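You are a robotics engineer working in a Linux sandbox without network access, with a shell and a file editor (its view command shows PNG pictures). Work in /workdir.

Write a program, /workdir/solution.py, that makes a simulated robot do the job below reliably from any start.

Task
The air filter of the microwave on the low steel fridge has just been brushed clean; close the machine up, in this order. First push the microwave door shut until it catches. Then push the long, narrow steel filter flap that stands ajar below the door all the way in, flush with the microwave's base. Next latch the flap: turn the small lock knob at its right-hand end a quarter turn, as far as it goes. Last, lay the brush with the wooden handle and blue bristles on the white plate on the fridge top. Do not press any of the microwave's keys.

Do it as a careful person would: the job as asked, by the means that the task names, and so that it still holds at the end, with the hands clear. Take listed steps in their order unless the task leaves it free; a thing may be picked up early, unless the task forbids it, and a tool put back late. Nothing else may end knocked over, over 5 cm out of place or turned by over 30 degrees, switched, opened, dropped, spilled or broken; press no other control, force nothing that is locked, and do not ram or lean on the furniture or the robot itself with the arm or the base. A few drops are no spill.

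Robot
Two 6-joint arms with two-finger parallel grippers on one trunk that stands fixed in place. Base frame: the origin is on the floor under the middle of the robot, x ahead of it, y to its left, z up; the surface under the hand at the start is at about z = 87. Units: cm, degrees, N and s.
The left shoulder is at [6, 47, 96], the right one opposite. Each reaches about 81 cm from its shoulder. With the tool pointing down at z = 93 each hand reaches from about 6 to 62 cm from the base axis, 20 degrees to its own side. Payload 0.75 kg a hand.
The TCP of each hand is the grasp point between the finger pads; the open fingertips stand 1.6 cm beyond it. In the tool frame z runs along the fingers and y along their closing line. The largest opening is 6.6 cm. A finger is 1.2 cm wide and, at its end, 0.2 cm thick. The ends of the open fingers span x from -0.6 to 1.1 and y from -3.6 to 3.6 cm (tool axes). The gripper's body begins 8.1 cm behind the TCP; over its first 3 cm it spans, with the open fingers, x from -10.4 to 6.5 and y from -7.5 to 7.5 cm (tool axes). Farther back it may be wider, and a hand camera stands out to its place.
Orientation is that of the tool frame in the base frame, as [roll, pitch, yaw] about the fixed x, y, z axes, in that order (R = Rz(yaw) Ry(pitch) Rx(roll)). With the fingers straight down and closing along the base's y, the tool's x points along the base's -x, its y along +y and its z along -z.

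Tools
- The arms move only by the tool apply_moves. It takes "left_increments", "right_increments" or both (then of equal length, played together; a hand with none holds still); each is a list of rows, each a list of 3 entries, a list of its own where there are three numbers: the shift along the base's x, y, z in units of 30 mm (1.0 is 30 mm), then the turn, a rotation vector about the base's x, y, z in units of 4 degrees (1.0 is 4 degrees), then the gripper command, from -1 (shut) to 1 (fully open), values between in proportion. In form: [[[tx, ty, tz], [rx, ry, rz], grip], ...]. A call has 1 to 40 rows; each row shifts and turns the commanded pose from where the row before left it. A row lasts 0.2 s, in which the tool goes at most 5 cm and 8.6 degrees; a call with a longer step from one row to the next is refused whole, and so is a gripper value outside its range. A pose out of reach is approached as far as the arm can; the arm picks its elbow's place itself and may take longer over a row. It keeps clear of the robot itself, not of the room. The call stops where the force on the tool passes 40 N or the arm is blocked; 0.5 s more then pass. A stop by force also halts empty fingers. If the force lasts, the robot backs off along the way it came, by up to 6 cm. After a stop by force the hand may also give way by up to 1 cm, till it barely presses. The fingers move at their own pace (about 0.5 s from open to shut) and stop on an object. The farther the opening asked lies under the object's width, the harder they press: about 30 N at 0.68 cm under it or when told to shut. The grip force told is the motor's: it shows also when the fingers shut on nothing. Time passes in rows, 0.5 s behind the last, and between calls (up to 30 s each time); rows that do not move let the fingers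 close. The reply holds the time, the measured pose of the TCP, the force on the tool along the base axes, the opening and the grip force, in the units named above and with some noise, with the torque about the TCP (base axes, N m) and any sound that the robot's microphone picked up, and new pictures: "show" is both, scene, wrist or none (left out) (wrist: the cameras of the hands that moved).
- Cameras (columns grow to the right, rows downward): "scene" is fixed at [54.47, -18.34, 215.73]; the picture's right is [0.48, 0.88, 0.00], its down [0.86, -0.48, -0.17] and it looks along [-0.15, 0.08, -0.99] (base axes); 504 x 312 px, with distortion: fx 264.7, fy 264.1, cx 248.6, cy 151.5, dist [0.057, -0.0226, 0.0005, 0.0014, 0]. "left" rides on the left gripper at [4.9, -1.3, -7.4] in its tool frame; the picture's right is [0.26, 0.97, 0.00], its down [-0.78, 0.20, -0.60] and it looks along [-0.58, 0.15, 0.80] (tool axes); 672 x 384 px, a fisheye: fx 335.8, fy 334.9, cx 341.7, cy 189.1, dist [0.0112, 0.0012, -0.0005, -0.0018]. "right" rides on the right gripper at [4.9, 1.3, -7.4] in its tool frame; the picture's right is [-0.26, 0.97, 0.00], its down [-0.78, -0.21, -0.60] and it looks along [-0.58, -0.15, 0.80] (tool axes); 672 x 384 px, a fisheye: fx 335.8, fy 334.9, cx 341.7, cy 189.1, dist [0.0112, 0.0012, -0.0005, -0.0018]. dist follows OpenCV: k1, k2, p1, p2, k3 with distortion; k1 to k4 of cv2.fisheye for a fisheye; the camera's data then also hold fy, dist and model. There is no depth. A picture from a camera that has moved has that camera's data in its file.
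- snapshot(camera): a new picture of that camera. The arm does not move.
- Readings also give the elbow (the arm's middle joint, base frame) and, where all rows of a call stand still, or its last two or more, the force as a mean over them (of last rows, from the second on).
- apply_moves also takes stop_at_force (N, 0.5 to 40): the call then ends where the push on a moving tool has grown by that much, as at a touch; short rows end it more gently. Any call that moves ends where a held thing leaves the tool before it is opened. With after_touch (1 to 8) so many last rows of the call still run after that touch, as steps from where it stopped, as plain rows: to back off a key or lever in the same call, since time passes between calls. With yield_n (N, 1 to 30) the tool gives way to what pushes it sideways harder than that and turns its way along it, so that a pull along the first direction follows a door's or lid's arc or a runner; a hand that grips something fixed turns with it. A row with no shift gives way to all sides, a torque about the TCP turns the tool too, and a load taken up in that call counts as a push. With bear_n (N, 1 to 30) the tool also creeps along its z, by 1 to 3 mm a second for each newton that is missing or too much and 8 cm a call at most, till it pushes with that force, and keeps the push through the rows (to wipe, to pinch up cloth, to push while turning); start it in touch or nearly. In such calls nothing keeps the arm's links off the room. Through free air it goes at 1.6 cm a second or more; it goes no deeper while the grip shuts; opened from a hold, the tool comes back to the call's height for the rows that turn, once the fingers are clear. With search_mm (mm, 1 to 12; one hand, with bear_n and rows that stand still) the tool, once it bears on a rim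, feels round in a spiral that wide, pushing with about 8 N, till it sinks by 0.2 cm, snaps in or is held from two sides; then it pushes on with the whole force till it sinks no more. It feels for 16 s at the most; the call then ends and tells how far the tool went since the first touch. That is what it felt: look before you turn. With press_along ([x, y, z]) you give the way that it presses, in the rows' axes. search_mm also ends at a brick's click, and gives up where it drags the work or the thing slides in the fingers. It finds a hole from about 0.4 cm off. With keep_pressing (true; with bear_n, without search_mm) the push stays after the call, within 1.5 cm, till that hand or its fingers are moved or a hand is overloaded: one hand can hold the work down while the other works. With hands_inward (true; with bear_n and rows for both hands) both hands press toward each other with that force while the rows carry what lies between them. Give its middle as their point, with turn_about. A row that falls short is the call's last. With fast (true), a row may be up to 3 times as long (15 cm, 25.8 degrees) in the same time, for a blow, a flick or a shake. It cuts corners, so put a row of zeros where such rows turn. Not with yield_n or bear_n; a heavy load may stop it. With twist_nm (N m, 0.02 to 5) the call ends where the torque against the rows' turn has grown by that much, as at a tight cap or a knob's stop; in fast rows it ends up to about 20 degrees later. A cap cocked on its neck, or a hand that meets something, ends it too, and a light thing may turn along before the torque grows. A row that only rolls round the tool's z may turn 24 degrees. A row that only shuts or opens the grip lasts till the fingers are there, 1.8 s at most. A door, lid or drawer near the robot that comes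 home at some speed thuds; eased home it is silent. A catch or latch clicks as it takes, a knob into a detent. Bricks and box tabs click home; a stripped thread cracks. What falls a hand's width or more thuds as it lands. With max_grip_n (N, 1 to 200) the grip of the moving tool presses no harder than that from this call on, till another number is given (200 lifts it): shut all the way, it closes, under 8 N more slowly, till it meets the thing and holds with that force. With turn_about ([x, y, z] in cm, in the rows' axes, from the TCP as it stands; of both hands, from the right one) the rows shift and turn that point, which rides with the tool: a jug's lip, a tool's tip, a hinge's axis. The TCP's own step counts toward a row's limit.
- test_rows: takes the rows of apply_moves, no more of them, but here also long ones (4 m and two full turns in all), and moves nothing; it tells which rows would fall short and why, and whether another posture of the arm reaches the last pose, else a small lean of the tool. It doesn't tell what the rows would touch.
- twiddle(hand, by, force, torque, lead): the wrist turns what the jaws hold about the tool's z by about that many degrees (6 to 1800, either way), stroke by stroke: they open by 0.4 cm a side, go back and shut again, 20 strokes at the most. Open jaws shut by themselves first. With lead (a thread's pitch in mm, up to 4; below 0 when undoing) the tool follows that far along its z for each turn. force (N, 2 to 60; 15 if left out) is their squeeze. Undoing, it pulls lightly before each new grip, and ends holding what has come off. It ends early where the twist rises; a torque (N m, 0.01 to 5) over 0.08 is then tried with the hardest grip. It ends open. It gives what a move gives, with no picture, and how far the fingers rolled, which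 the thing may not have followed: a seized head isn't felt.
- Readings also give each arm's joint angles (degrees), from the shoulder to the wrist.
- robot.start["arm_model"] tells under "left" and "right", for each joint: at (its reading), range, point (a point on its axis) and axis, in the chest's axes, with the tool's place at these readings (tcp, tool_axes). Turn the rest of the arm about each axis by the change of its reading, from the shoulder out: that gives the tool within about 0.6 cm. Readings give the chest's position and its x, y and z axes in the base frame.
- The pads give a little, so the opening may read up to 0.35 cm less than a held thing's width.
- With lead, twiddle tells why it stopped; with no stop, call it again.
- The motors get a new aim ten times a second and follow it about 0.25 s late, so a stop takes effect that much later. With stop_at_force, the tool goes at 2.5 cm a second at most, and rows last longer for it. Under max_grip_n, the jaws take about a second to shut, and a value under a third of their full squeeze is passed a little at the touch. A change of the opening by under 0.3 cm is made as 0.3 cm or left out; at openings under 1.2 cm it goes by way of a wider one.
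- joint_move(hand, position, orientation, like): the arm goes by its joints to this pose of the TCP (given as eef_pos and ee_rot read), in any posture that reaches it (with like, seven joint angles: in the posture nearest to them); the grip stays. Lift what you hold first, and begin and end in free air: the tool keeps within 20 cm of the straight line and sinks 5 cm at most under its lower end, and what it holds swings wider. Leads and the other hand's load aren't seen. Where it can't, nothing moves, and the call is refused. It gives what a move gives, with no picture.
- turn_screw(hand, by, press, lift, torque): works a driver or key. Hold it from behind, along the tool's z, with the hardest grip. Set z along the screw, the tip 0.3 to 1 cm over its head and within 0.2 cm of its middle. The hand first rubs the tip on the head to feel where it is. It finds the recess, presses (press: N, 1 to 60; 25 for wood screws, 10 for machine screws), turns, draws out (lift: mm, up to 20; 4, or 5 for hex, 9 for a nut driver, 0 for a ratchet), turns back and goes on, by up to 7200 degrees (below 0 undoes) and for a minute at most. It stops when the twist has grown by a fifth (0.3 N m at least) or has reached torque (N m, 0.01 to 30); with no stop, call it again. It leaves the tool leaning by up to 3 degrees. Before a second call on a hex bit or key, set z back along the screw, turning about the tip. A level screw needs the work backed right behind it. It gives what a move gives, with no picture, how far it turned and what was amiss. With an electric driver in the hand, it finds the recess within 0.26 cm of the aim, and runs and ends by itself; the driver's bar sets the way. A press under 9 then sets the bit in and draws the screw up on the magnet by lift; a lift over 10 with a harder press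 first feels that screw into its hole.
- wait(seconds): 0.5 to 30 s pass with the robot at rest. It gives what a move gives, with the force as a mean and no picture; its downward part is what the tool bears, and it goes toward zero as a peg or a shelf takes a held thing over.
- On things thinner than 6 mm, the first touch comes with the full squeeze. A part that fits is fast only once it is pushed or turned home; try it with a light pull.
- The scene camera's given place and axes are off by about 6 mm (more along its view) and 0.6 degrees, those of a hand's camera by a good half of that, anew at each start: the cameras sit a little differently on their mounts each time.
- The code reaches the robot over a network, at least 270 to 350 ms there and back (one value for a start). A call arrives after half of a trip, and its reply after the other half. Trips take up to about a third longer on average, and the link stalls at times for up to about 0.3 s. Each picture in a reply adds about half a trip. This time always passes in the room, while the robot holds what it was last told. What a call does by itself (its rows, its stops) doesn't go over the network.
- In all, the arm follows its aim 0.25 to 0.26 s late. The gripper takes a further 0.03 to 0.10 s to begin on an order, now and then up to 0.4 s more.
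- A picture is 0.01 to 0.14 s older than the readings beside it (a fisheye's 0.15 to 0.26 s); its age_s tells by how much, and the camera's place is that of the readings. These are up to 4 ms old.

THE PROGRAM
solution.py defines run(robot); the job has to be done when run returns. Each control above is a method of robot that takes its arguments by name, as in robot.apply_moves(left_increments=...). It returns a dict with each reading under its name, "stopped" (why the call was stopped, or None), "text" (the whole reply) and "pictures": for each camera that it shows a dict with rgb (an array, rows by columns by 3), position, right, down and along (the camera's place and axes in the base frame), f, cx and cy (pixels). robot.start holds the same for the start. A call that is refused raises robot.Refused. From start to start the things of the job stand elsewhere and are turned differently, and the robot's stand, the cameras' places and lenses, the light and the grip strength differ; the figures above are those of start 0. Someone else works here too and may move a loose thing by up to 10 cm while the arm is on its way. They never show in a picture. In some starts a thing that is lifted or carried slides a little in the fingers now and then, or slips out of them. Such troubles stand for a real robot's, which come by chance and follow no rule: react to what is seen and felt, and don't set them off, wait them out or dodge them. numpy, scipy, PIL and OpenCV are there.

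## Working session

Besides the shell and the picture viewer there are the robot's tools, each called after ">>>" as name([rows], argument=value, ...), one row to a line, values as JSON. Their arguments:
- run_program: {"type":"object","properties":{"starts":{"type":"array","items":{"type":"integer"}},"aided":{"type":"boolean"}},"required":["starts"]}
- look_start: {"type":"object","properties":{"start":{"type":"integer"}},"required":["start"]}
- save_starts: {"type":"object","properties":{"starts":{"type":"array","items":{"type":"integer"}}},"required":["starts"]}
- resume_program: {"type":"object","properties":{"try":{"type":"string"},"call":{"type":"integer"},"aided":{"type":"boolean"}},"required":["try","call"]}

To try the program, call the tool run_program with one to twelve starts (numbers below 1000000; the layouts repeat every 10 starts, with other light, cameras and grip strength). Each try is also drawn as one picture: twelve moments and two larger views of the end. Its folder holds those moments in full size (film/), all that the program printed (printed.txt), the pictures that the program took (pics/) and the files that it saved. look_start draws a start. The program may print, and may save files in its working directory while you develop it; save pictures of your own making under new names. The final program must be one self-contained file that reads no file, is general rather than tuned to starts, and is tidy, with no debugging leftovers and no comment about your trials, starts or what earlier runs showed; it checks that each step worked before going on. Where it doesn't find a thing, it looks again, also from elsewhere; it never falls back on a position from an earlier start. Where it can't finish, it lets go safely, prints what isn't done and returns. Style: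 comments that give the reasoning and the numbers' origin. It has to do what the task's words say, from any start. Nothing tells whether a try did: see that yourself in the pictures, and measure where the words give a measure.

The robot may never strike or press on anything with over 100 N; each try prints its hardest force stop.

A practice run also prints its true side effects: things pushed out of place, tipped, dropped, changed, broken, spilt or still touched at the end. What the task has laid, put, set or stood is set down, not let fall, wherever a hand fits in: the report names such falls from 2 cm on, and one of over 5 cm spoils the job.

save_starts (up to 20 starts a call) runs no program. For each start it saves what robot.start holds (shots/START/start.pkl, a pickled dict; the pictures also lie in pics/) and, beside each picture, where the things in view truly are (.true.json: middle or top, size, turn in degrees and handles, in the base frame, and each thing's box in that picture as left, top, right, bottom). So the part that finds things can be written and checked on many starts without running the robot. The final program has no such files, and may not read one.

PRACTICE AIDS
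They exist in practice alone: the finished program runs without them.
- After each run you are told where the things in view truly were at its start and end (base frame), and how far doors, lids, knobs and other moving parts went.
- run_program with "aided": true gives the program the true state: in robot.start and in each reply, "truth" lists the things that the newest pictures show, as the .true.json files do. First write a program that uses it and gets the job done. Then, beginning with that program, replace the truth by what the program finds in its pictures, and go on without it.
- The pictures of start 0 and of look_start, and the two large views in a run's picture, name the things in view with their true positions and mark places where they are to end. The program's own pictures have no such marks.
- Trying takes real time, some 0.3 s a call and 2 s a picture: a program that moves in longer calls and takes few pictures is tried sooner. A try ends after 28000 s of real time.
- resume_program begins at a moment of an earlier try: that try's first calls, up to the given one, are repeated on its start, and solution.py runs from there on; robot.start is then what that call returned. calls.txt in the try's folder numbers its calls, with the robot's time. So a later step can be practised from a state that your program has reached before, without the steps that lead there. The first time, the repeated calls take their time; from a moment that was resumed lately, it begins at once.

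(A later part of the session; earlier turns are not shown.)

View /workdir/runs/017_start101/film.png

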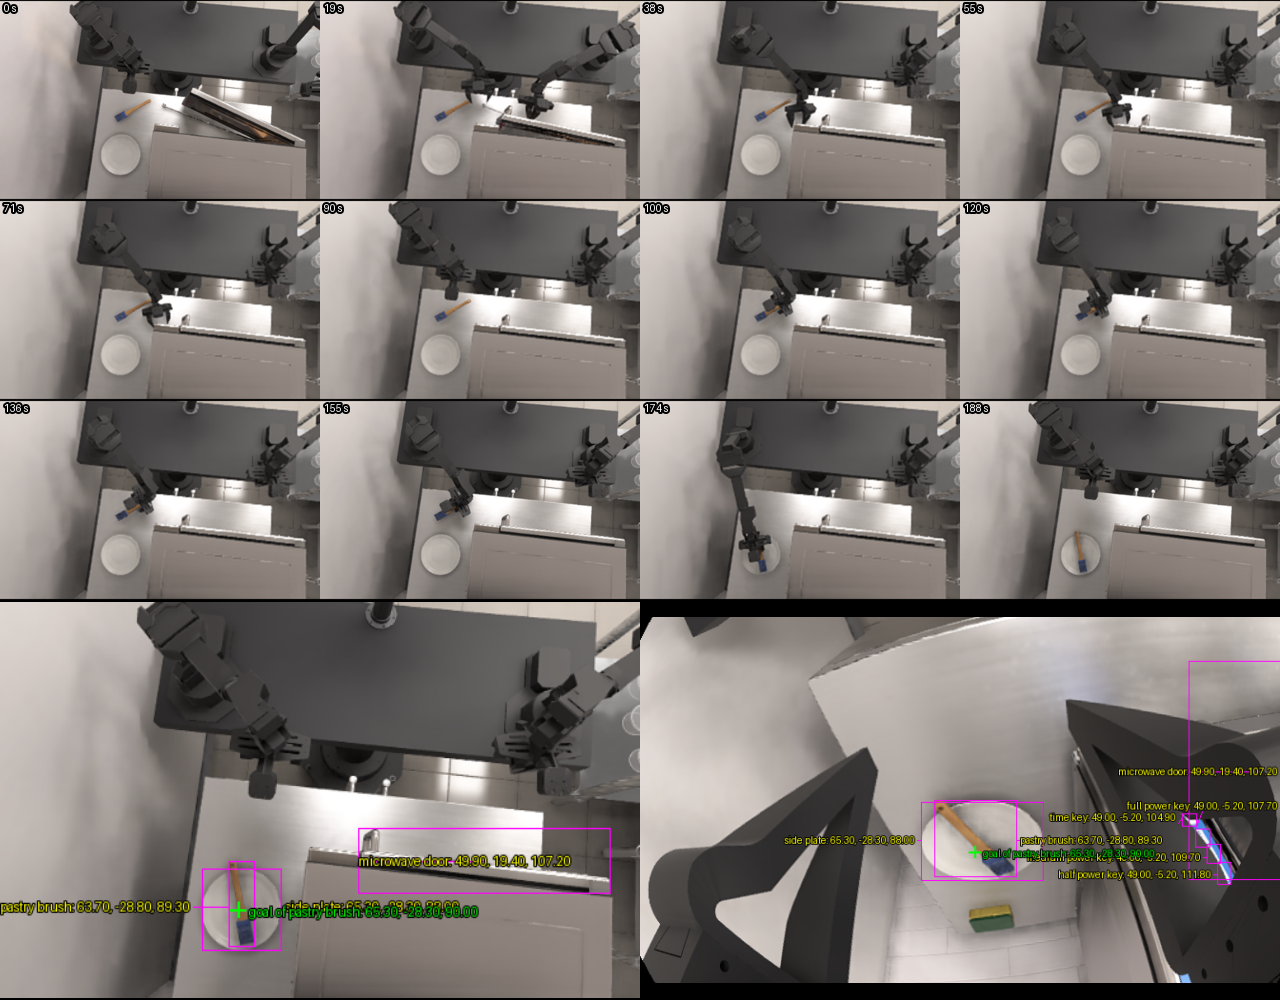

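```bash
cd /workdir/runs/017_start101; ls . film; ls pics | tail -30; tail -48 calls.txt | cut -c1-200
```

```text
.:
calls.txt
film
film.png
pics
printed.txt
solution.py

film:
00_0s.png
01_19s.png
02_38s.png
03_55s.png
04_71s.png
05_90s.png
06_100s.png
07_120s.png
08_136s.png
09_155s.png
10_174s.png
11_188s.png
075_right.json
075_right.png
086_right.json
086_right.png
092_right.json
092_right.png
094_scene.json
094_scene.png
096_right.json
096_right.png
099_right.json
099_right.png
101_right.json
101_right.png
112_right.json
112_right.png
113_scene.json
113_scene.png
115_right.json
115_right.png
116_scene.json
116_scene.png
118_right.json
118_right.png
119_scene.json
119_scene.png
134_right.json
134_right.png
135_scene.json
135_scene.png
63 111.2 s apply_moves
64 112.6 s apply_moves
65 113.8 s apply_moves
66 115.5 s apply_moves
67 117.5 s apply_moves
68 118.7 s apply_moves
69 120.1 s apply_moves
70 122.1 s apply_moves
71 123.3 s apply_moves
72 126.2 s apply_moves
73 127.2 s apply_moves
74 128.8 s snapshot
75 131.9 s apply_moves
76 132.9 s apply_moves
77 136.1 s apply_moves
78 137.1 s apply_moves
79 139.8 s apply_moves
80 140.9 s apply_moves
81 143.3 s apply_moves
82 144.6 s apply_moves
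83 145.9 s apply_moves
84 147.2 s apply_moves
85 148.6 s apply_moves
86 149.8 s apply_moves
87 151.6 s apply_moves
88 153.6 s apply_moves
89 154.7 s apply_moves
90 155.4 s snapshot
91 158.5 s apply_moves
92 159.6 s apply_moves
93 160.3 s snapshot
94 162.6 s apply_moves
95 163.7 s apply_moves
96 164.4 s snapshot
97 166.2 s apply_moves
98 167.4 s apply_moves
99 168.8 s apply_moves
100 170.1 s apply_moves
101 171.3 s apply_moves
102 172.6 s apply_moves
103 174.0 s apply_moves
104 175.3 s apply_moves
105 177.4 s apply_moves
106 179.3 s apply_moves
107 180.5 s apply_moves
108 184.0 s apply_moves
109 185.0 s apply_moves
110 187.2 s snapshot
```

```bash
cd /workdir/runs/017_start101; ls pics | grep png | tr '\n' ' '; python3 - <<'E'
from PIL import Image
import glob
fs=sorted(glob.glob('pics/*_right.png'))[-13:-4]
print(fs)
W,H=448,256
im=Image.new('RGB',(W*3,H*3))
for k,f in enumerate(fs): im.paste(Image.open(f).resize((W,H)),(k%3*W,k//3*H))
im.save('/workdir/pics/slip101.png')
E
```

```text
000_left.png 000_right.png 000_scene.png 002_right.png 006_right.png 020_right.png 024_right.png 035_right.png 037_right.png 040_right.png 046_right.png 053_right.png 059_right.png 063_right.png 067_right.png 068_scene.png 070_right.png 073_right.png 075_right.png 086_right.png 092_right.png 094_scene.png 096_right.png 099_right.png 101_right.png 112_right.png 113_scene.png 115_right.png 116_scene.png 118_right.png 119_scene.png 134_right.png 135_scene.png ['pics/067_right.png', 'pics/070_right.png', 'pics/073_right.png', 'pics/075_right.png', 'pics/086_right.png', 'pics/092_right.png', 'pics/096_right.png', 'pics/099_right.png', 'pics/101_right.png']
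```

View /workdir/pics/slip101.png

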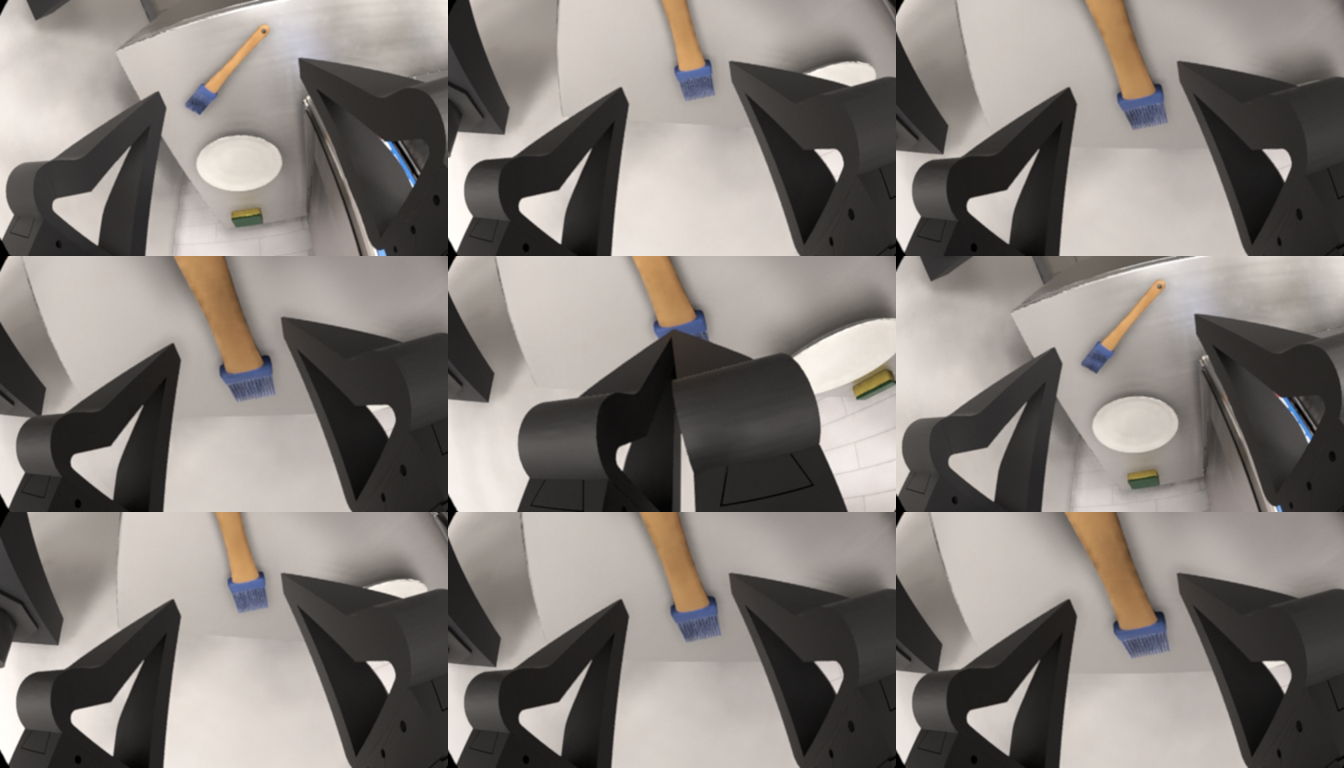

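>>> run_program(starts=[2310,4721,58432,913,77004,12345,30716,661237,8888,450199,271,90212])

```text
start 2310: the program ran to its end; ended at 172 s after 99 calls; force stops 0; side effects: none; picture: runs/018_start2310/film.png
truly, at the start (base frame, cm): microwave door middle [37.5, 20.7, 107.2], turned to 20.0 degrees (shut 0.0, open 105.0); air filter flap middle [39.8, 15.0, 88.6], turned to 15.0 degrees (shut 0.0, open 60.0); filter lock knob middle [32.8, -9.1, 88.7], turned to 90.0 degrees (shut 0.0, open 90.0); pastry brush middle [44.7, -24.8, 87.6], turned 60.0 degrees; side plate middle [67.2, -33.7, 88.0], turned 167.0 degrees; number one key middle [44.0, -7.4, 113.1], slid to -0.0 (shut 0.0, open 0.2); number three key middle [44.0, -7.4, 109.6], slid to -0.0 (shut 0.0, open 0.2); half power key middle [44.0, -5.2, 111.8], slid to -0.0 (shut 0.0, open 0.2); number five key middle [44.0, -7.4, 106.1], slid to -0.0 (shut 0.0, open 0.2); medium power key middle [44.0, -5.2, 109.7], slid to -0.0 (shut 0.0, open 0.2); full power key middle [44.0, -5.2, 107.7], slid to -0.0 (shut 0.0, open 0.2); double portion key middle [44.0, -5.2, 96.2], slid to -0.0 (shut 0.0, open 0.2)
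truly, at the end (base frame, cm): microwave door middle [44.9, 19.4, 107.2], turned to 0.0 degrees (shut 0.0, open 105.0); pastry brush middle [66.0, -34.1, 89.4], turned 12.0 degrees; side plate middle [67.2, -33.7, 88.0], turned 167.0 degrees; full power key middle [44.0, -5.2, 107.7], slid to -0.0 (shut 0.0, open 0.2); time key middle [44.0, -5.2, 104.9], slid to -0.0 (shut 0.0, open 0.2); double portion key middle [44.0, -5.2, 96.2], slid to -0.0 (shut 0.0, open 0.2); wing dish middle [59.2, 18.4, 95.7], turned -90.0 degrees
truly, parts that move: microwave door turns from 0 (shut) to 105 (open) degrees: 20 at the start, 0 to 20 on the way, 0 at the end; air filter flap turns from 0 (shut) to 60 (open) degrees: 15 at the start, -0 to 15 on the way, 0 at the end; filter lock knob turns from 0 (shut) to 90 (open) degrees: 90 at the start, -0 to 90 on the way, 0 at the end; number one key slides from 0 (shut) to 2 (open) mm: -0 at the start, -0 to -0 on the way, -0 at the end; number three key slides from 0 (shut) to 2 (open) mm: -0 at the start, -0 to -0 on the way, -0 at the end; half power key slides from 0 (shut) to 2 (open) mm: -0 at the start, -0 to -0 on the way, -0 at the end; number five key slides from 0 (shut) to 2 (open) mm: -0 at the start, -0 to -0 on the way, -0 at the end; medium power key slides from 0 (shut) to 2 (open) mm: -0 at the start, -0 to -0 on the way, -0 at the end
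The door is shut, the flap is in and latched, and the brush lies on the plate.

start 4721: the program ran to its end; ended at 242 s after 143 calls; force stops 0; side effects: none; picture: runs/018_start4721/film.png
truly, at the start (base frame, cm): microwave door middle [42.5, 20.7, 107.2], turned to 20.0 degrees (shut 0.0, open 105.0); air filter flap middle [44.8, 15.0, 88.6], turned to 15.0 degrees (shut 0.0, open 60.0); filter lock knob middle [37.8, -9.1, 88.7], turned to 90.0 degrees (shut 0.0, open 90.0); pastry brush middle [41.9, -25.0, 87.6], turned -55.0 degrees; side plate middle [65.2, -28.3, 88.0], turned 81.0 degrees; number two key middle [49.0, -9.7, 113.1], slid to -0.0 (shut 0.0, open 0.2); number four key middle [49.0, -9.7, 109.6], slid to -0.0 (shut 0.0, open 0.2); number six key middle [49.0, -9.7, 106.1], slid to -0.0 (shut 0.0, open 0.2); number eight key middle [49.0, -9.7, 102.5], slid to -0.0 (shut 0.0, open 0.2); number zero key middle [49.0, -9.7, 99.0], slid to -0.0 (shut 0.0, open 0.2); ten more seconds key middle [49.0, -8.6, 96.2], slid to -0.0 (shut 0.0, open 0.2)
truly, at the end (base frame, cm): microwave door middle [49.9, 19.4, 107.2], turned to 0.0 degrees (shut 0.0, open 105.0); filter lock knob middle [51.0, -11.0, 88.6], turned to -0.0 degrees (shut 0.0, open 90.0); pastry brush middle [64.0, -28.8, 89.4], turned 18.0 degrees; side plate middle [65.2, -28.3, 88.0], turned 81.0 degrees; wing dish middle [64.3, 18.4, 95.7], turned -90.0 degrees
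truly, parts that move: microwave door turns from 0 (shut) to 105 (open) degrees: 20 at the start, 0 to 20 on the way, 0 at the end; air filter flap turns from 0 (shut) to 60 (open) degrees: 15 at the start, -0 to 15 on the way, 0.1 at the end; filter lock knob turns from 0 (shut) to 90 (open) degrees: 90 at the start, -0 to 90 on the way, -0 at the end; number two key slides from 0 (shut) to 2 (open) mm: -0 at the start, -0 to -0 on the way, -0 at the end; number four key slides from 0 (shut) to 2 (open) mm: -0 at the start, -0 to -0 on the way, -0 at the end; number six key slides from 0 (shut) to 2 (open) mm: -0 at the start, -0 to -0 on the way, -0 at the end; number eight key slides from 0 (shut) to 2 (open) mm: -0 at the start, -0 to -0 on the way, -0 at the end; number zero key slides from 0 (shut) to 2 (open) mm: -0 at the start, -0 to -0 on the way, -0 at the end
Once more: stopped in row 7 (right hand): the held thing left the tool.
Once more: stopped in row 7 (right hand): the held thing left the tool.
The door is shut, the flap is in and latched, and the brush lies on the plate.

start 58432: the program ran to its end; ended at 166 s after 94 calls; force stops 0; side effects: none; picture: runs/018_start58432/film.png
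truly, at the start (base frame, cm): microwave door middle [42.5, 20.7, 107.2], turned to 20.0 degrees (shut 0.0, open 105.0); air filter flap middle [44.8, 15.0, 88.6], turned to 15.0 degrees (shut 0.0, open 60.0); filter lock knob middle [37.8, -9.1, 88.7], turned to 90.0 degrees (shut 0.0, open 90.0); pastry brush middle [47.7, -20.8, 87.6], turned -162.0 degrees; side plate middle [73.4, -30.4, 88.0], turned -26.0 degrees
truly, at the end (base frame, cm): microwave door middle [49.9, 19.4, 107.2], turned to 0.0 degrees (shut 0.0, open 105.0); pastry brush middle [72.1, -30.6, 89.3], turned -166.0 degrees; side plate middle [73.4, -30.4, 88.0], turned -26.0 degrees; full power key middle [49.0, -5.2, 107.7], slid to -0.0 (shut 0.0, open 0.2); chicken drumette middle [57.4, 15.7, 96.5], turned 110.0 degrees; chicken wing flat middle [60.9, 16.8, 96.3], turned -66.0 degrees; wing dish middle [64.2, 18.4, 95.7], turned -90.0 degrees
truly, parts that move: microwave door turns from 0 (shut) to 105 (open) degrees: 20 at the start, -0 to 20 on the way, 0 at the end; air filter flap turns from 0 (shut) to 60 (open) degrees: 15 at the start, 0 to 15 on the way, 0 at the end; filter lock knob turns from 0 (shut) to 90 (open) degrees: 90 at the start, -0 to 90 on the way, 0.1 at the end; number two key slides from 0 (shut) to 2 (open) mm: -0 at the start, -0 to -0 on the way, -0 at the end; number four key slides from 0 (shut) to 2 (open) mm: -0 at the start, -0 to -0 on the way, -0 at the end; number one key slides from 0 (shut) to 2 (open) mm: -0 at the start, -0 to -0 on the way, -0 at the end; number six key slides from 0 (shut) to 2 (open) mm: -0 at the start, -0 to -0 on the way, -0 at the end; number three key slides from 0 (shut) to 2 (open) mm: -0 at the start, -0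 to -0 on the way, -0 at the end
The door is shut, the flap is in and latched, and the brush lies on the plate.

start 913: the program ran to its end; ended at 175 s after 100 calls; force stops 0; side effects: none; picture: runs/018_start913/film.png
truly, at the start (base frame, cm): microwave door middle [37.5, 20.7, 107.2], turned to 20.0 degrees (shut 0.0, open 105.0); air filter flap middle [39.8, 15.0, 88.6], turned to 15.0 degrees (shut 0.0, open 60.0); filter lock knob middle [32.8, -9.1, 88.7], turned to 90.0 degrees (shut 0.0, open 90.0); pastry brush middle [40.4, -25.9, 87.6], turned -150.0 degrees; side plate middle [65.5, -26.0, 88.0], turned 3.0 degrees; number two key middle [44.0, -9.7, 113.1], slid to -0.0 (shut 0.0, open 0.2); number four key middle [44.0, -9.7, 109.6], slid to -0.0 (shut 0.0, open 0.2); number six key middle [44.0, -9.7, 106.1], slid to -0.0 (shut 0.0, open 0.2); number eight key middle [44.0, -9.7, 102.5], slid to -0.0 (shut 0.0, open 0.2); number zero key middle [44.0, -9.7, 99.0], slid to -0.0 (shut 0.0, open 0.2); ten more seconds key middle [44.0, -8.6, 96.2], slid to -0.0 (shut 0.0, open 0.2)
truly, at the end (base frame, cm): microwave door middle [44.9, 19.4, 107.2], turned to 0.0 degrees (shut 0.0, open 105.0); pastry brush middle [66.3, -25.8, 89.5], turned -161.0 degrees; side plate middle [65.6, -26.0, 88.0], turned 3.0 degrees; defrost key middle [44.0, -5.2, 113.8], slid to -0.0 (shut 0.0, open 0.2); half power key middle [44.0, -5.2, 111.8], slid to -0.0 (shut 0.0, open 0.2); medium power key middle [44.0, -5.2, 109.7], slid to -0.0 (shut 0.0, open 0.2); full power key middle [44.0, -5.2, 107.7], slid to -0.0 (shut 0.0, open 0.2); chicken drumette middle [59.3, 18.6, 96.6], turned 115.0 degrees; wing dish middle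 [59.2, 18.4, 95.7], turned -90.0 degrees; chicken wing flat middle [60.3, 12.1, 96.4], turned -166.0 degrees
truly, parts that move: microwave door turns from 0 (shut) to 105 (open) degrees: 20 at the start, 0 to 20 on the way, 0 at the end; air filter flap turns from 0 (shut) to 60 (open) degrees: 15 at the start, -0 to 15 on the way, 0.1 at the end; filter lock knob turns from 0 (shut) to 90 (open) degrees: 90 at the start, -0 to 90 on the way, -0 at the end; number two key slides from 0 (shut) to 2 (open) mm: -0 at the start, -0 to -0 on the way, -0 at the end; number four key slides from 0 (shut) to 2 (open) mm: -0 at the start, -0 to -0 on the way, -0 at the end; number six key slides from 0 (shut) to 2 (open) mm: -0 at the start, -0 to -0 on the way, -0 at the end; number eight key slides from 0 (shut) to 2 (open) mm: -0 at the start, -0 to -0 on the way, -0 at the end; number zero key slides from 0 (shut) to 2 (open) mm: -0 at the start, -0 to -0 on the way, -0 at the end
Once more: the brush is not where it was.
The door is shut, the flap is in and latched, and the brush lies on the plate.

start 77004: the program ran to its end; ended at 168 s after 99 calls; force stops 0; side effects: none; picture: runs/018_start77004/film.png
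truly, at the start (base frame, cm): microwave door middle [42.5, 20.7, 107.2], turned to 20.0 degrees (shut 0.0, open 105.0); air filter flap middle [44.8, 15.0, 88.6], turned to 15.0 degrees (shut 0.0, open 60.0); filter lock knob middle [37.8, -9.1, 88.7], turned to 90.0 degrees (shut 0.0, open 90.0); pastry brush middle [43.8, -25.9, 87.6], turned 93.0 degrees; side plate middle [66.8, -26.9, 88.0], turned 84.0 degrees; number two key middle [49.0, -9.7, 113.1], slid to -0.0 (shut 0.0, open 0.2); number four key middle [49.0, -9.7, 109.6], slid to -0.0 (shut 0.0, open 0.2); number six key middle [49.0, -9.7, 106.1], slid to -0.0 (shut 0.0, open 0.2); number eight key middle [49.0, -9.7, 102.5], slid to -0.0 (shut 0.0, open 0.2); number zero key middle [49.0, -9.7, 99.0], slid to -0.0 (shut 0.0, open 0.2); number nine key middle [49.0, -7.4, 99.0], slid to -0.0 (shut 0.0, open 0.2); start key middle [49.0, -5.2, 98.8], slid to -0.0 (shut 0.0, open 0.2); ten more seconds key middle [49.0, -8.6, 96.2], slid to -0.0 (shut 0.0, open 0.2); double portion key middle [49.0, -5.2, 96.2], slid to -0.0 (shut 0.0, open 0.2); chicken drumette middle [60.2, 23.4, 96.4], turned 33.0 degrees
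truly, at the end (base frame, cm): microwave door middle [49.9, 19.4, 107.2], turned to 0.0 degrees (shut 0.0, open 105.0); pastry brush middle [65.4, -27.5, 89.3], turned 20.0 degrees; side plate middle [66.8, -26.9, 88.0], turned 84.0 degrees; defrost key middle [49.0, -5.2, 113.8], slid to -0.0 (shut 0.0, open 0.2); half power key middle [49.0, -5.2, 111.8], slid to -0.0 (shut 0.0, open 0.2); medium power key middle [49.0, -5.2, 109.7], slid to -0.0 (shut 0.0, open 0.2); number nine key middle [49.0, -7.4, 99.0], slid to -0.0 (shut 0.0, open 0.2); ten more seconds key middle [49.0, -8.6, 96.2], slid to -0.0 (shut 0.0, open 0.2); start key middle [49.0, -5.2, 98.8], slid to -0.0 (shut 0.0, open 0.2); double portion key middle [49.0, -5.2, 96.2], slid to -0.0 (shut 0.0, open 0.2); chicken drumette middle [60.2, 23.4, 96.4], turned 33.0 degrees; chicken wing flat middle [60.9, 16.8, 96.3], turned -66.0 degrees; wing dish middle [64.2, 18.4, 95.7], turned -90.0 degrees
truly, parts that move: microwave door turns from 0 (shut) to 105 (open) degrees: 20 at the start, -0 to 20 on the way, 0 at the end; air filter flap turns from 0 (shut) to 60 (open) degrees: 15 at the start, -0 to 15 on the way, 0.1 at the end; filter lock knob turns from 0 (shut) to 90 (open) degrees: 90 at the start, -0 to 90 on the way, -0 at the end; number two key slides from 0 (shut) to 2 (open) mm: -0 at the start, -0 to -0 on the way, -0 at the end; number four key slides from 0 (shut) to 2 (open) mm: -0 at the start, -0 to -0 on the way, -0 at the end; number six key slides from 0 (shut) to 2 (open) mm: -0 at the start, -0 to -0 on the way, -0 at the end; number eight key slides from 0 (shut) to 2 (open) mm: -0 at the start, -0 to -0 on the way, -0 at the end; number zero key slides from 0 (shut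) to 2 (open) mm: -0 at the start, -0 to -0 on the way, -0 at the end
The door is shut, the flap is in and latched, and the brush lies on the plate.

start 12345: the program ran to its end; ended at 207 s after 121 calls; force stops 0; side effects: none; picture: runs/018_start12345/film.png
truly, at the start (base frame, cm): microwave door middle [47.5, 20.7, 107.2], turned to 20.0 degrees (shut 0.0, open 105.0); air filter flap middle [49.8, 15.0, 88.6], turned to 15.0 degrees (shut 0.0, open 60.0); pastry brush middle [53.6, -33.1, 87.6], turned 117.0 degrees; side plate middle [76.4, -34.0, 88.0], turned 179.0 degrees; number two key middle [54.0, -9.7, 113.1], slid to -0.0 (shut 0.0, open 0.2); number four key middle [54.0, -9.7, 109.6], slid to -0.0 (shut 0.0, open 0.2); number six key middle [54.0, -9.7, 106.1], slid to -0.0 (shut 0.0, open 0.2); number five key middle [54.0, -7.5, 106.1], slid to -0.0 (shut 0.0, open 0.2); number eight key middle [54.0, -9.7, 102.5], slid to -0.0 (shut 0.0, open 0.2); number seven key middle [54.0, -7.5, 102.5], slid to -0.0 (shut 0.0, open 0.2); number zero key middle [54.0, -9.7, 99.0], slid to -0.0 (shut 0.0, open 0.2); number nine key middle [54.0, -7.5, 99.0], slid to -0.0 (shut 0.0, open 0.2); ten more seconds key middle [54.0, -8.6, 96.2], slid to -0.0 (shut 0.0, open 0.2); chicken wing flat middle [65.9, 16.8, 96.3], turned -66.0 degrees; chicken drumette middle [65.2, 23.4, 96.4], turned 33.0 degrees
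truly, at the end (base frame, cm): microwave door middle [54.9, 19.4, 107.2], turned to 0.0 degrees (shut 0.0, open 105.0); pastry brush middle [74.3, -34.5, 89.2], turned 9.0 degrees; side plate middle [76.5, -34.0, 88.0], turned 179.0 degrees; half power key middle [54.0, -5.2, 111.8], slid to -0.0 (shut 0.0, open 0.2); medium power key middle [54.0, -5.2, 109.7], slid to -0.0 (shut 0.0, open 0.2); full power key middle [54.0, -5.2, 107.7], slid to -0.0 (shut 0.0, open 0.2); chicken drumette middle [65.2, 23.4, 96.4], turned 33.0 degrees; chicken wing flat middle [65.9, 16.8, 96.3], turned -66.0 degrees; wing dish middle [69.3, 18.4, 95.7], turned -90.0 degrees; chicken wing flat middle [72.8, 19.5, 96.5], turned -70.0 degrees
truly, parts that move: microwave door turns from 0 (shut) to 105 (open) degrees: 20 at the start, 0 to 20 on the way, 0 at the end; air filter flap turns from 0 (shut) to 60 (open) degrees: 15 at the start, -0 to 15 on the way, 0 at the end; number two key slides from 0 (shut) to 2 (open) mm: -0 at the start, -0 to -0 on the way, -0 at the end; number four key slides from 0 (shut) to 2 (open) mm: -0 at the start, -0 to -0 on the way, -0 at the end; number six key slides from 0 (shut) to 2 (open) mm: -0 at the start, -0 to -0 on the way, -0 at the end; number five key slides from 0 (shut) to 2 (open) mm: -0 at the start, -0 to -0 on the way, -0 at the end; number eight key slides from 0 (shut) to 2 (open) mm: -0 at the start, -0 to -0 on the way, -0 at the end; number seven key slides from 0 (shut) to 2 (open) mm: -0 at the start, -0 to -0 on the way, -0 at the end
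Once more: the brush is not where it was.
The door is shut, the flap is in and latched, and the brush lies on the plate.

start 30716: the program ran to its end; ended at 158 s after 90 calls; force stops 0; side effects: none; picture: runs/018_start30716/film.png
truly, at the start (base frame, cm): microwave door middle [42.5, 15.7, 107.2], turned to 20.0 degrees (shut 0.0, open 105.0); air filter flap middle [44.8, 10.0, 88.6], turned to 15.0 degrees (shut 0.0, open 60.0); filter lock knob middle [37.8, -14.1, 88.7], turned to 90.0 degrees (shut 0.0, open 90.0); pastry brush middle [40.2, -34.1, 87.6], turned 44.0 degrees; side plate middle [65.5, -38.8, 88.0], turned 96.0 degrees; number three key middle [49.0, -12.5, 109.6], slid to -0.0 (shut 0.0, open 0.2); number nine key middle [49.0, -12.5, 99.0], slid to -0.0 (shut 0.0, open 0.2); ten more seconds key middle [49.0, -13.6, 96.2], slid to -0.0 (shut 0.0, open 0.2); start key middle [49.0, -10.2, 98.8], slid to -0.0 (shut 0.0, open 0.2); double portion key middle [49.0, -10.2, 96.2], slid to -0.0 (shut 0.0, open 0.2)
truly, at the end (base frame, cm): microwave door middle [49.9, 14.4, 107.2], turned to 0.0 degrees (shut 0.0, open 105.0); pastry brush middle [64.4, -39.2, 89.4], turned 8.0 degrees; side plate middle [65.5, -38.8, 88.0], turned 96.0 degrees; half power key middle [49.0, -10.2, 111.8], slid to -0.0 (shut 0.0, open 0.2); medium power key middle [49.0, -10.2, 109.7], slid to -0.0 (shut 0.0, open 0.2); full power key middle [49.0, -10.2, 107.7], slid to -0.0 (shut 0.0, open 0.2); number nine key middle [49.0, -12.5, 99.0], slid to -0.0 (shut 0.0, open 0.2); ten more seconds key middle [49.0, -13.6, 96.2], slid to -0.0 (shut 0.0, open 0.2); start key middle [49.0, -10.2, 98.8], slid to -0.0 (shut 0.0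, open 0.2); double portion key middle [49.0, -10.2, 96.2], slid to -0.0 (shut 0.0, open 0.2); chicken drumette middle [64.3, 13.6, 96.6], turned 115.0 degrees; wing dish middle [64.3, 13.4, 95.7], turned -90.0 degrees; chicken wing flat middle [67.8, 14.5, 96.5], turned -70.0 degrees
truly, parts that move: microwave door turns from 0 (shut) to 105 (open) degrees: 20 at the start, -0 to 20 on the way, 0 at the end; air filter flap turns from 0 (shut) to 60 (open) degrees: 15 at the start, 0 to 15 on the way, 0 at the end; filter lock knob turns from 0 (shut) to 90 (open) degrees: 90 at the start, -0 to 90 on the way, -0 at the end; number three key slides from 0 (shut) to 2 (open) mm: -0 at the start, -0 to -0 on the way, -0 at the end; number nine key slides from 0 (shut) to 2 (open) mm: -0 at the start, -0 to -0 on the way, -0 at the end; ten more seconds key slides from 0 (shut) to 2 (open) mm: -0 at the start, -0 to -0 on the way, -0 at the end; start key slides from 0 (shut) to 2 (open) mm: -0 at the start, -0 to -0 on the way, -0 at the end; double portion key slides from 0 (shut) to 2 (open) mm: -0 at the start, -0 to -0 on the way, -0 at the end
The door is shut, the flap is in and latched, and the brush lies on the plate.

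start 661237: the program ran to its end; ended at 195 s after 110 calls; force stops 0; side effects: none; picture: runs/018_start661237/film.png
truly, at the start (base frame, cm): microwave door middle [37.5, 20.7, 107.2], turned to 20.0 degrees (shut 0.0, open 105.0); air filter flap middle [39.8, 15.0, 88.6], turned to 15.0 degrees (shut 0.0, open 60.0); filter lock knob middle [32.8, -9.1, 88.7], turned to 90.0 degrees (shut 0.0, open 90.0); pastry brush middle [44.3, -30.7, 87.6], turned 74.0 degrees; side plate middle [63.4, -27.6, 88.0], turned 71.0 degrees; defrost key middle [44.0, -5.2, 113.8], slid to -0.0 (shut 0.0, open 0.2); half power key middle [44.0, -5.2, 111.8], slid to -0.0 (shut 0.0, open 0.2); medium power key middle [44.0, -5.2, 109.7], slid to -0.0 (shut 0.0, open 0.2); full power key middle [44.0, -5.2, 107.7], slid to -0.0 (shut 0.0, open 0.2); chicken drumette middle [55.2, 23.4, 96.4], turned 33.0 degrees
truly, at the end (base frame, cm): microwave door middle [44.9, 19.4, 107.2], turned to 0.0 degrees (shut 0.0, open 105.0); pastry brush middle [62.1, -28.4, 89.2], turned 22.0 degrees; side plate middle [65.0, -27.8, 88.0], turned 62.0 degrees; defrost key middle [44.0, -5.2, 113.8], slid to -0.0 (shut 0.0, open 0.2); half power key middle [44.0, -5.2, 111.8], slid to -0.0 (shut 0.0, open 0.2); medium power key middle [44.0, -5.2, 109.7], slid to -0.0 (shut 0.0, open 0.2); full power key middle [44.0, -5.2, 107.7], slid to -0.0 (shut 0.0, open 0.2); chicken drumette middle [55.2, 23.4, 96.4], turned 33.0 degrees; wing dish middle [59.2, 18.4, 95.7], turned -90.0 degrees; chicken wing flat middle [62.8, 19.6, 96.5], turned -70.0 degrees
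truly, parts that move: microwave door turns from 0 (shut) to 105 (open) degrees: 20 at the start, -0 to 20 on the way, 0 at the end; air filter flap turns from 0 (shut) to 60 (open) degrees: 15 at the start, -0 to 15 on the way, 0.1 at the end; filter lock knob turns from 0 (shut) to 90 (open) degrees: 90 at the start, -0 to 90 on the way, -0 at the end; defrost key slides from 0 (shut) to 2 (open) mm: -0 at the start, -0 to -0 on the way, -0 at the end; half power key slides from 0 (shut) to 2 (open) mm: -0 at the start, -0 to -0 on the way, -0 at the end; medium power key slides from 0 (shut) to 2 (open) mm: -0 at the start, -0 to -0 on the way, -0 at the end; full power key slides from 0 (shut) to 2 (open) mm: -0 at the start, -0 to -0 on the way, -0 at the end; number two key slides from 0 (shut) to 2 (open) mm: -0 at the start, -0 to -0 on the way, -0 at the end
Once more: stopped in row 7 (right hand): the held thing left the tool.
The door is shut, the flap is in and latched, and the brush lies on the plate.

start 8888: the program ran to its end; ended at 161 s after 95 calls; force stops 0; side effects: none; picture: runs/018_start8888/film.png
truly, at the start (base frame, cm): microwave door middle [42.5, 20.7, 107.2], turned to 20.0 degrees (shut 0.0, open 105.0); air filter flap middle [44.8, 15.0, 88.6], turned to 15.0 degrees (shut 0.0, open 60.0); filter lock knob middle [37.8, -9.1, 88.7], turned to 90.0 degrees (shut 0.0, open 90.0); pastry brush middle [39.3, -25.9, 87.6], turned -74.0 degrees; side plate middle [64.2, -30.8, 88.0], turned -112.0 degrees; half power key middle [49.0, -5.2, 111.8], slid to -0.0 (shut 0.0, open 0.2); double portion key middle [49.0, -5.2, 96.2], slid to -0.0 (shut 0.0, open 0.2)
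truly, at the end (base frame, cm): microwave door middle [49.9, 19.4, 107.2], turned to 0.0 degrees (shut 0.0, open 105.0); pastry brush middle [63.0, -30.9, 89.4], turned 17.0 degrees; side plate middle [64.3, -30.8, 88.0], turned -112.0 degrees; defrost key middle [49.0, -5.2, 113.8], slid to -0.0 (shut 0.0, open 0.2); half power key middle [49.0, -5.2, 111.8], slid to -0.0 (shut 0.0, open 0.2); medium power key middle [49.0, -5.2, 109.7], slid to -0.0 (shut 0.0, open 0.2); full power key middle [49.0, -5.2, 107.7], slid to -0.0 (shut 0.0, open 0.2); double portion key middle [49.0, -5.2, 96.2], slid to -0.0 (shut 0.0, open 0.2); wing dish middle [64.3, 18.4, 95.7], turned -90.0 degrees
truly, parts that move: microwave door turns from 0 (shut) to 105 (open) degrees: 20 at the start, 0 to 20 on the way, 0 at the end; air filter flap turns from 0 (shut) to 60 (open) degrees: 15 at the start, -0 to 15 on the way, 0.1 at the end; filter lock knob turns from 0 (shut) to 90 (open) degrees: 90 at the start, -0 to 90 on the way, -0 at the end; half power key slides from 0 (shut) to 2 (open) mm: -0 at the start, -0 to -0 on the way, -0 at the end; double portion key slides from 0 (shut) to 2 (open) mm: -0 at the start, -0 to -0 on the way, -0 at the end; number two key slides from 0 (shut) to 2 (open) mm: -0 at the start, -0 to -0 on the way, -0 at the end; number four key slides from 0 (shut) to 2 (open) mm: -0 at the start, -0 to -0 on the way, -0 at the end; number six key slides from 0 (shut) to 2 (open) mm: -0 at the start, -0 to -0 on the way, -0 at the end
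The door is shut, the flap is in and latched, and the brush lies on the plate.

start 450199: the program ran to its end; ended at 186 s after 111 calls; force stops 0; side effects: none; picture: runs/018_start450199/film.png
truly, at the start (base frame, cm): microwave door middle [37.5, 20.7, 107.2], turned to 20.0 degrees (shut 0.0, open 105.0); air filter flap middle [39.8, 15.0, 88.6], turned to 15.0 degrees (shut 0.0, open 60.0); filter lock knob middle [32.8, -9.1, 88.7], turned to 90.0 degrees (shut 0.0, open 90.0); pastry brush middle [33.5, -17.8, 87.6], turned -66.0 degrees; side plate middle [61.2, -33.9, 88.0], turned -74.0 degrees; number two key middle [44.0, -9.7, 113.1], slid to -0.0 (shut 0.0, open 0.2); number four key middle [44.0, -9.7, 109.6], slid to -0.0 (shut 0.0, open 0.2); number one key middle [44.0, -7.5, 113.1], slid to -0.0 (shut 0.0, open 0.2); number three key middle [44.0, -7.5, 109.6], slid to -0.0 (shut 0.0, open 0.2)
truly, at the end (base frame, cm): microwave door middle [44.9, 19.4, 107.2], turned to 0.0 degrees (shut 0.0, open 105.0); pastry brush middle [62.0, -33.8, 89.5], turned -166.0 degrees; side plate middle [61.2, -33.9, 88.0], turned -74.0 degrees; time key middle [44.0, -5.2, 104.9], slid to -0.0 (shut 0.0, open 0.2); wing dish middle [59.3, 18.4, 95.7], turned -90.0 degrees; chicken wing flat middle [62.8, 19.5, 96.5], turned -70.0 degrees
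truly, parts that move: microwave door turns from 0 (shut) to 105 (open) degrees: 20 at the start, 0 to 20 on the way, 0 at the end; air filter flap turns from 0 (shut) to 60 (open) degrees: 15 at the start, 0 to 15 on the way, 0 at the end; filter lock knob turns from 0 (shut) to 90 (open) degrees: 90 at the start, -0 to 90 on the way, -0 at the end; number two key slides from 0 (shut) to 2 (open) mm: -0 at the start, -0 to -0 on the way, -0 at the end; number four key slides from 0 (shut) to 2 (open) mm: -0 at the start, -0 to -0 on the way, -0 at the end; number one key slides from 0 (shut) to 2 (open) mm: -0 at the start, -0 to -0 on the way, -0 at the end; number three key slides from 0 (shut) to 2 (open) mm: -0 at the start, -0 to -0 on the way, -0 at the end; number six key slides from 0 (shut) to 2 (open) mm: -0 at the start, -0 to -0 on the way, -0 at the end
Once more: the brush is not where it was.
The door is shut, the flap is in and latched, and the brush lies on the plate.

start 271: the program ran to its end; ended at 160 s after 93 calls; force stops 0; side effects: none; picture: runs/018_start271/film.png
truly, at the start (base frame, cm): microwave door middle [42.5, 20.7, 107.2], turned to 20.0 degrees (shut 0.0, open 105.0); air filter flap middle [44.8, 15.0, 88.6], turned to 15.0 degrees (shut 0.0, open 60.0); filter lock knob middle [37.8, -9.1, 88.7], turned to 90.0 degrees (shut 0.0, open 90.0); pastry brush middle [41.9, -25.0, 87.6], turned -55.0 degrees; side plate middle [65.2, -28.3, 88.0], turned 81.0 degrees
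truly, at the end (base frame, cm): microwave door middle [49.9, 19.4, 107.2], turned to 0.0 degrees (shut 0.0, open 105.0); pastry brush middle [63.7, -28.9, 89.3], turned 19.0 degrees; side plate middle [65.2, -28.3, 88.0], turned 81.0 degrees; wing dish middle [64.3, 18.4, 95.7], turned -90.0 degrees; chicken wing flat middle [67.8, 19.5, 96.5], turned -70.0 degrees
truly, parts that move: microwave door turns from 0 (shut) to 105 (open) degrees: 20 at the start, 0 to 20 on the way, 0 at the end; air filter flap turns from 0 (shut) to 60 (open) degrees: 15 at the start, -0 to 15 on the way, 0.1 at the end; filter lock knob turns from 0 (shut) to 90 (open) degrees: 90 at the start, -0 to 90 on the way, 0.1 at the end; number two key slides from 0 (shut) to 2 (open) mm: -0 at the start, -0 to -0 on the way, -0 at the end; number four key slides from 0 (shut) to 2 (open) mm: -0 at the start, -0 to -0 on the way, -0 at the end; number six key slides from 0 (shut) to 2 (open) mm: -0 at the start, -0 to -0 on the way, -0 at the end; number one key slides from 0 (shut) to 2 (open) mm: -0 at the start, -0 to -0 on the way, -0 at the end; number three key slides from 0 (shut) to 2 (open) mm: -0 at the start, -0 to -0 on the way, -0 at the end
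The door is shut, the flap is in and latched, and the brush lies on the plate.

start 90212: the program ran to its end; ended at 183 s after 111 calls; force stops 0; side effects: none; picture: runs/018_start90212/film.png
truly, at the start (base frame, cm): microwave door middle [42.5, 20.7, 107.2], turned to 20.0 degrees (shut 0.0, open 105.0); air filter flap middle [44.8, 15.0, 88.6], turned to 15.0 degrees (shut 0.0, open 60.0); filter lock knob middle [37.8, -9.1, 88.7], turned to 90.0 degrees (shut 0.0, open 90.0); pastry brush middle [47.7, -20.8, 87.6], turned -162.0 degrees; side plate middle [73.4, -30.4, 88.0], turned -26.0 degrees; number two key middle [49.0, -9.7, 113.1], slid to -0.0 (shut 0.0, open 0.2); number four key middle [49.0, -9.7, 109.6], slid to -0.0 (shut 0.0, open 0.2); number six key middle [49.0, -9.7, 106.1], slid to -0.0 (shut 0.0, open 0.2); number eight key middle [49.0, -9.7, 102.5], slid to -0.0 (shut 0.0, open 0.2); number zero key middle [49.0, -9.7, 99.0], slid to -0.0 (shut 0.0, open 0.2); ten more seconds key middle [49.0, -8.6, 96.2], slid to -0.0 (shut 0.0, open 0.2)
truly, at the end (base frame, cm): microwave door middle [49.9, 19.4, 107.2], turned to 0.0 degrees (shut 0.0, open 105.0); pastry brush middle [72.0, -30.6, 89.3], turned -166.0 degrees; side plate middle [73.5, -30.4, 88.0], turned -26.0 degrees; chicken wing flat middle [60.9, 16.8, 96.3], turned -66.0 degrees; wing dish middle [64.3, 18.4, 95.7], turned -90.0 degrees; chicken wing flat middle [65.3, 12.1, 96.4], turned -166.0 degrees
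truly, parts that move: microwave door turns from 0 (shut) to 105 (open) degrees: 20 at the start, 0 to 20 on the way, 0 at the end; air filter flap turns from 0 (shut) to 60 (open) degrees: 15 at the start, -0 to 15 on the way, 0 at the end; filter lock knob turns from 0 (shut) to 90 (open) degrees: 90 at the start, -0 to 90 on the way, 0 at the end; number two key slides from 0 (shut) to 2 (open) mm: -0 at the start, -0 to -0 on the way, -0 at the end; number four key slides from 0 (shut) to 2 (open) mm: -0 at the start, -0 to -0 on the way, -0 at the end; number six key slides from 0 (shut) to 2 (open) mm: -0 at the start, -0 to -0 on the way, -0 at the end; number eight key slides from 0 (shut) to 2 (open) mm: -0 at the start, -0 to -0 on the way, -0 at the end; number zero key slides from 0 (shut) to 2 (open) mm: -0 at the start, -0 to -0 on the way, -0 at the end
Once more: the brush is not where it was.
The door is shut, the flap is in and latched, and the brush lies on the plate.
```

```bash
cd /workdir/runs; cat > ../sheet.py <<'E'
import sys,glob
from PIL import Image, ImageDraw
d,lo,hi=sys.argv[1],int(sys.argv[2]),int(sys.argv[3])
fs=[f for f in sorted(glob.glob(f'/workdir/runs/{d}/pics/*.png')) if lo<=int(f.split('/')[-1][:3])<=hi and (len(sys.argv)<6 or sys.argv[5] in f)]
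W,H=384,220
n=4; im=Image.new('RGB',(W*n,H*((len(fs)+n-1)//n)))
for k,f in enumerate(fs):
    t=Image.open(f).convert('RGB').resize((W,H)); ImageDraw.Draw(t).text((3,3),f.split('/')[-1],fill=(255,255,0)); im.paste(t,(k%n*W,k//n*H))
im.save(f'/workdir/pics/{sys.argv[4]}.png')
E
for s in 12345 661237 4721; do echo $s; ls 018_start$s/pics | grep png | sed 's/.png//;s/_right/r/;s/_scene/s/' | tr '\n' ' '; echo; done
```

```text
12345
000_left 000r 000s 002r 006r 016r 020r 030r 034r 038r 045r 053r 061r 070r 078r 082r 086r 087s 089r 096r 097s 100r 102r 106r 115r 116s 118r 119s 121r 122s 124r 125s 127r 128s 130r 131s 145r 146s 
661237
000_left 000r 000s 002r 005r 017r 021r 032r 034r 037r 043r 052r 058r 062r 066r 067s 069r 072r 075r 085r 086s 093r 094s 096r 099r 101r 112r 113s 115r 116s 118r 119s 134r 135s 
4721
000_left 000r 000s 002r 006r 020r 024r 035r 038r 041r 047r 056r 065r 073r 076r 081r 082s 084r 087r 089r 100r 101s 108r 109s 111r 113r 116r 126r 127s 134r 135s 137r 139r 142r 152r 153s 155r 156s 170r 171s 
```

View /workdir/runs/018_start661237/film.png

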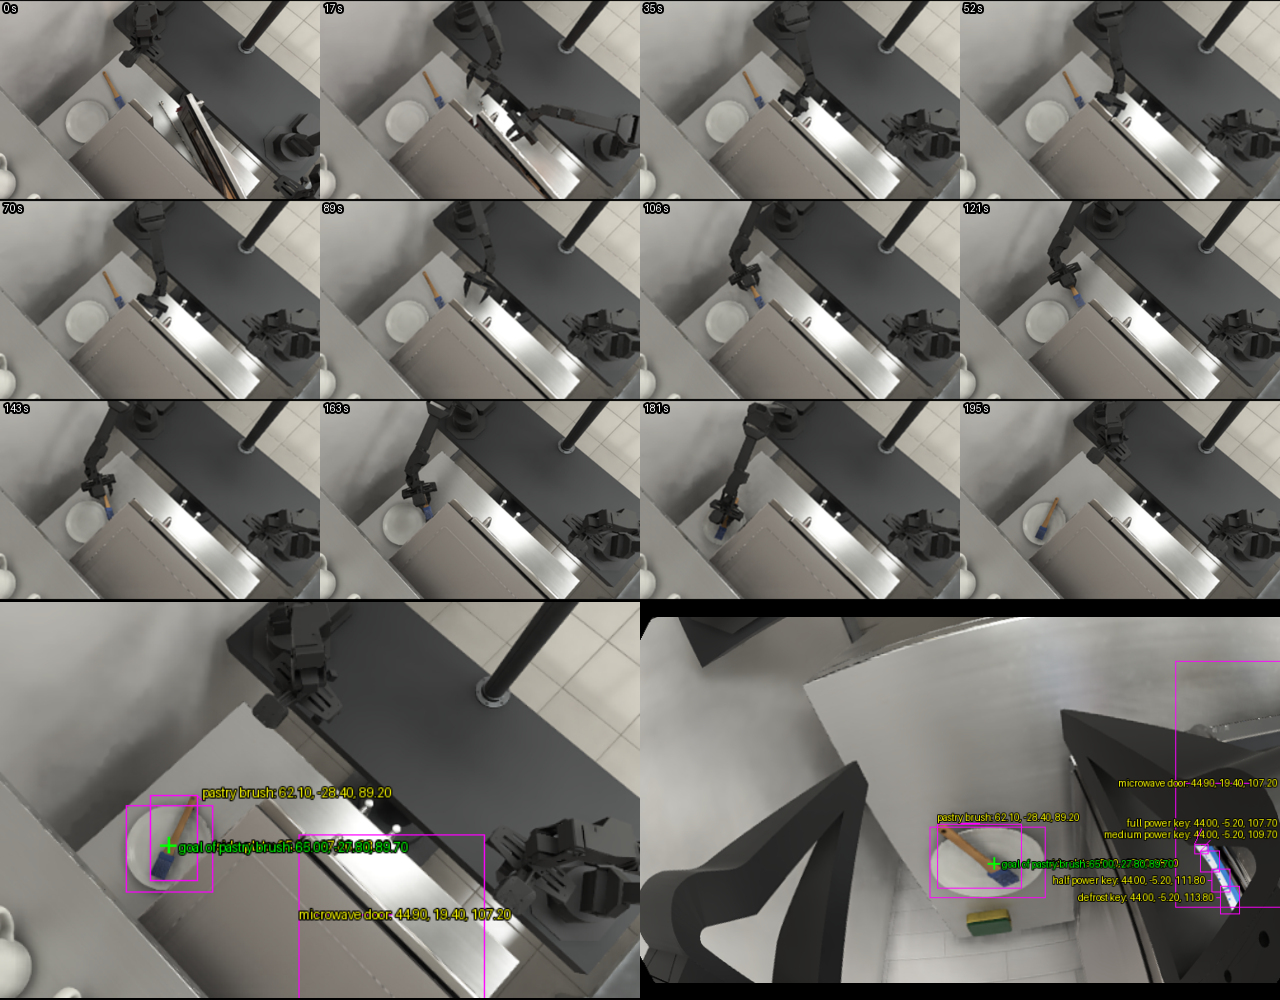

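```bash
cd /workdir; python3 sheet.py 018_start661237 66 135 s661
```

```text
(no output)
```

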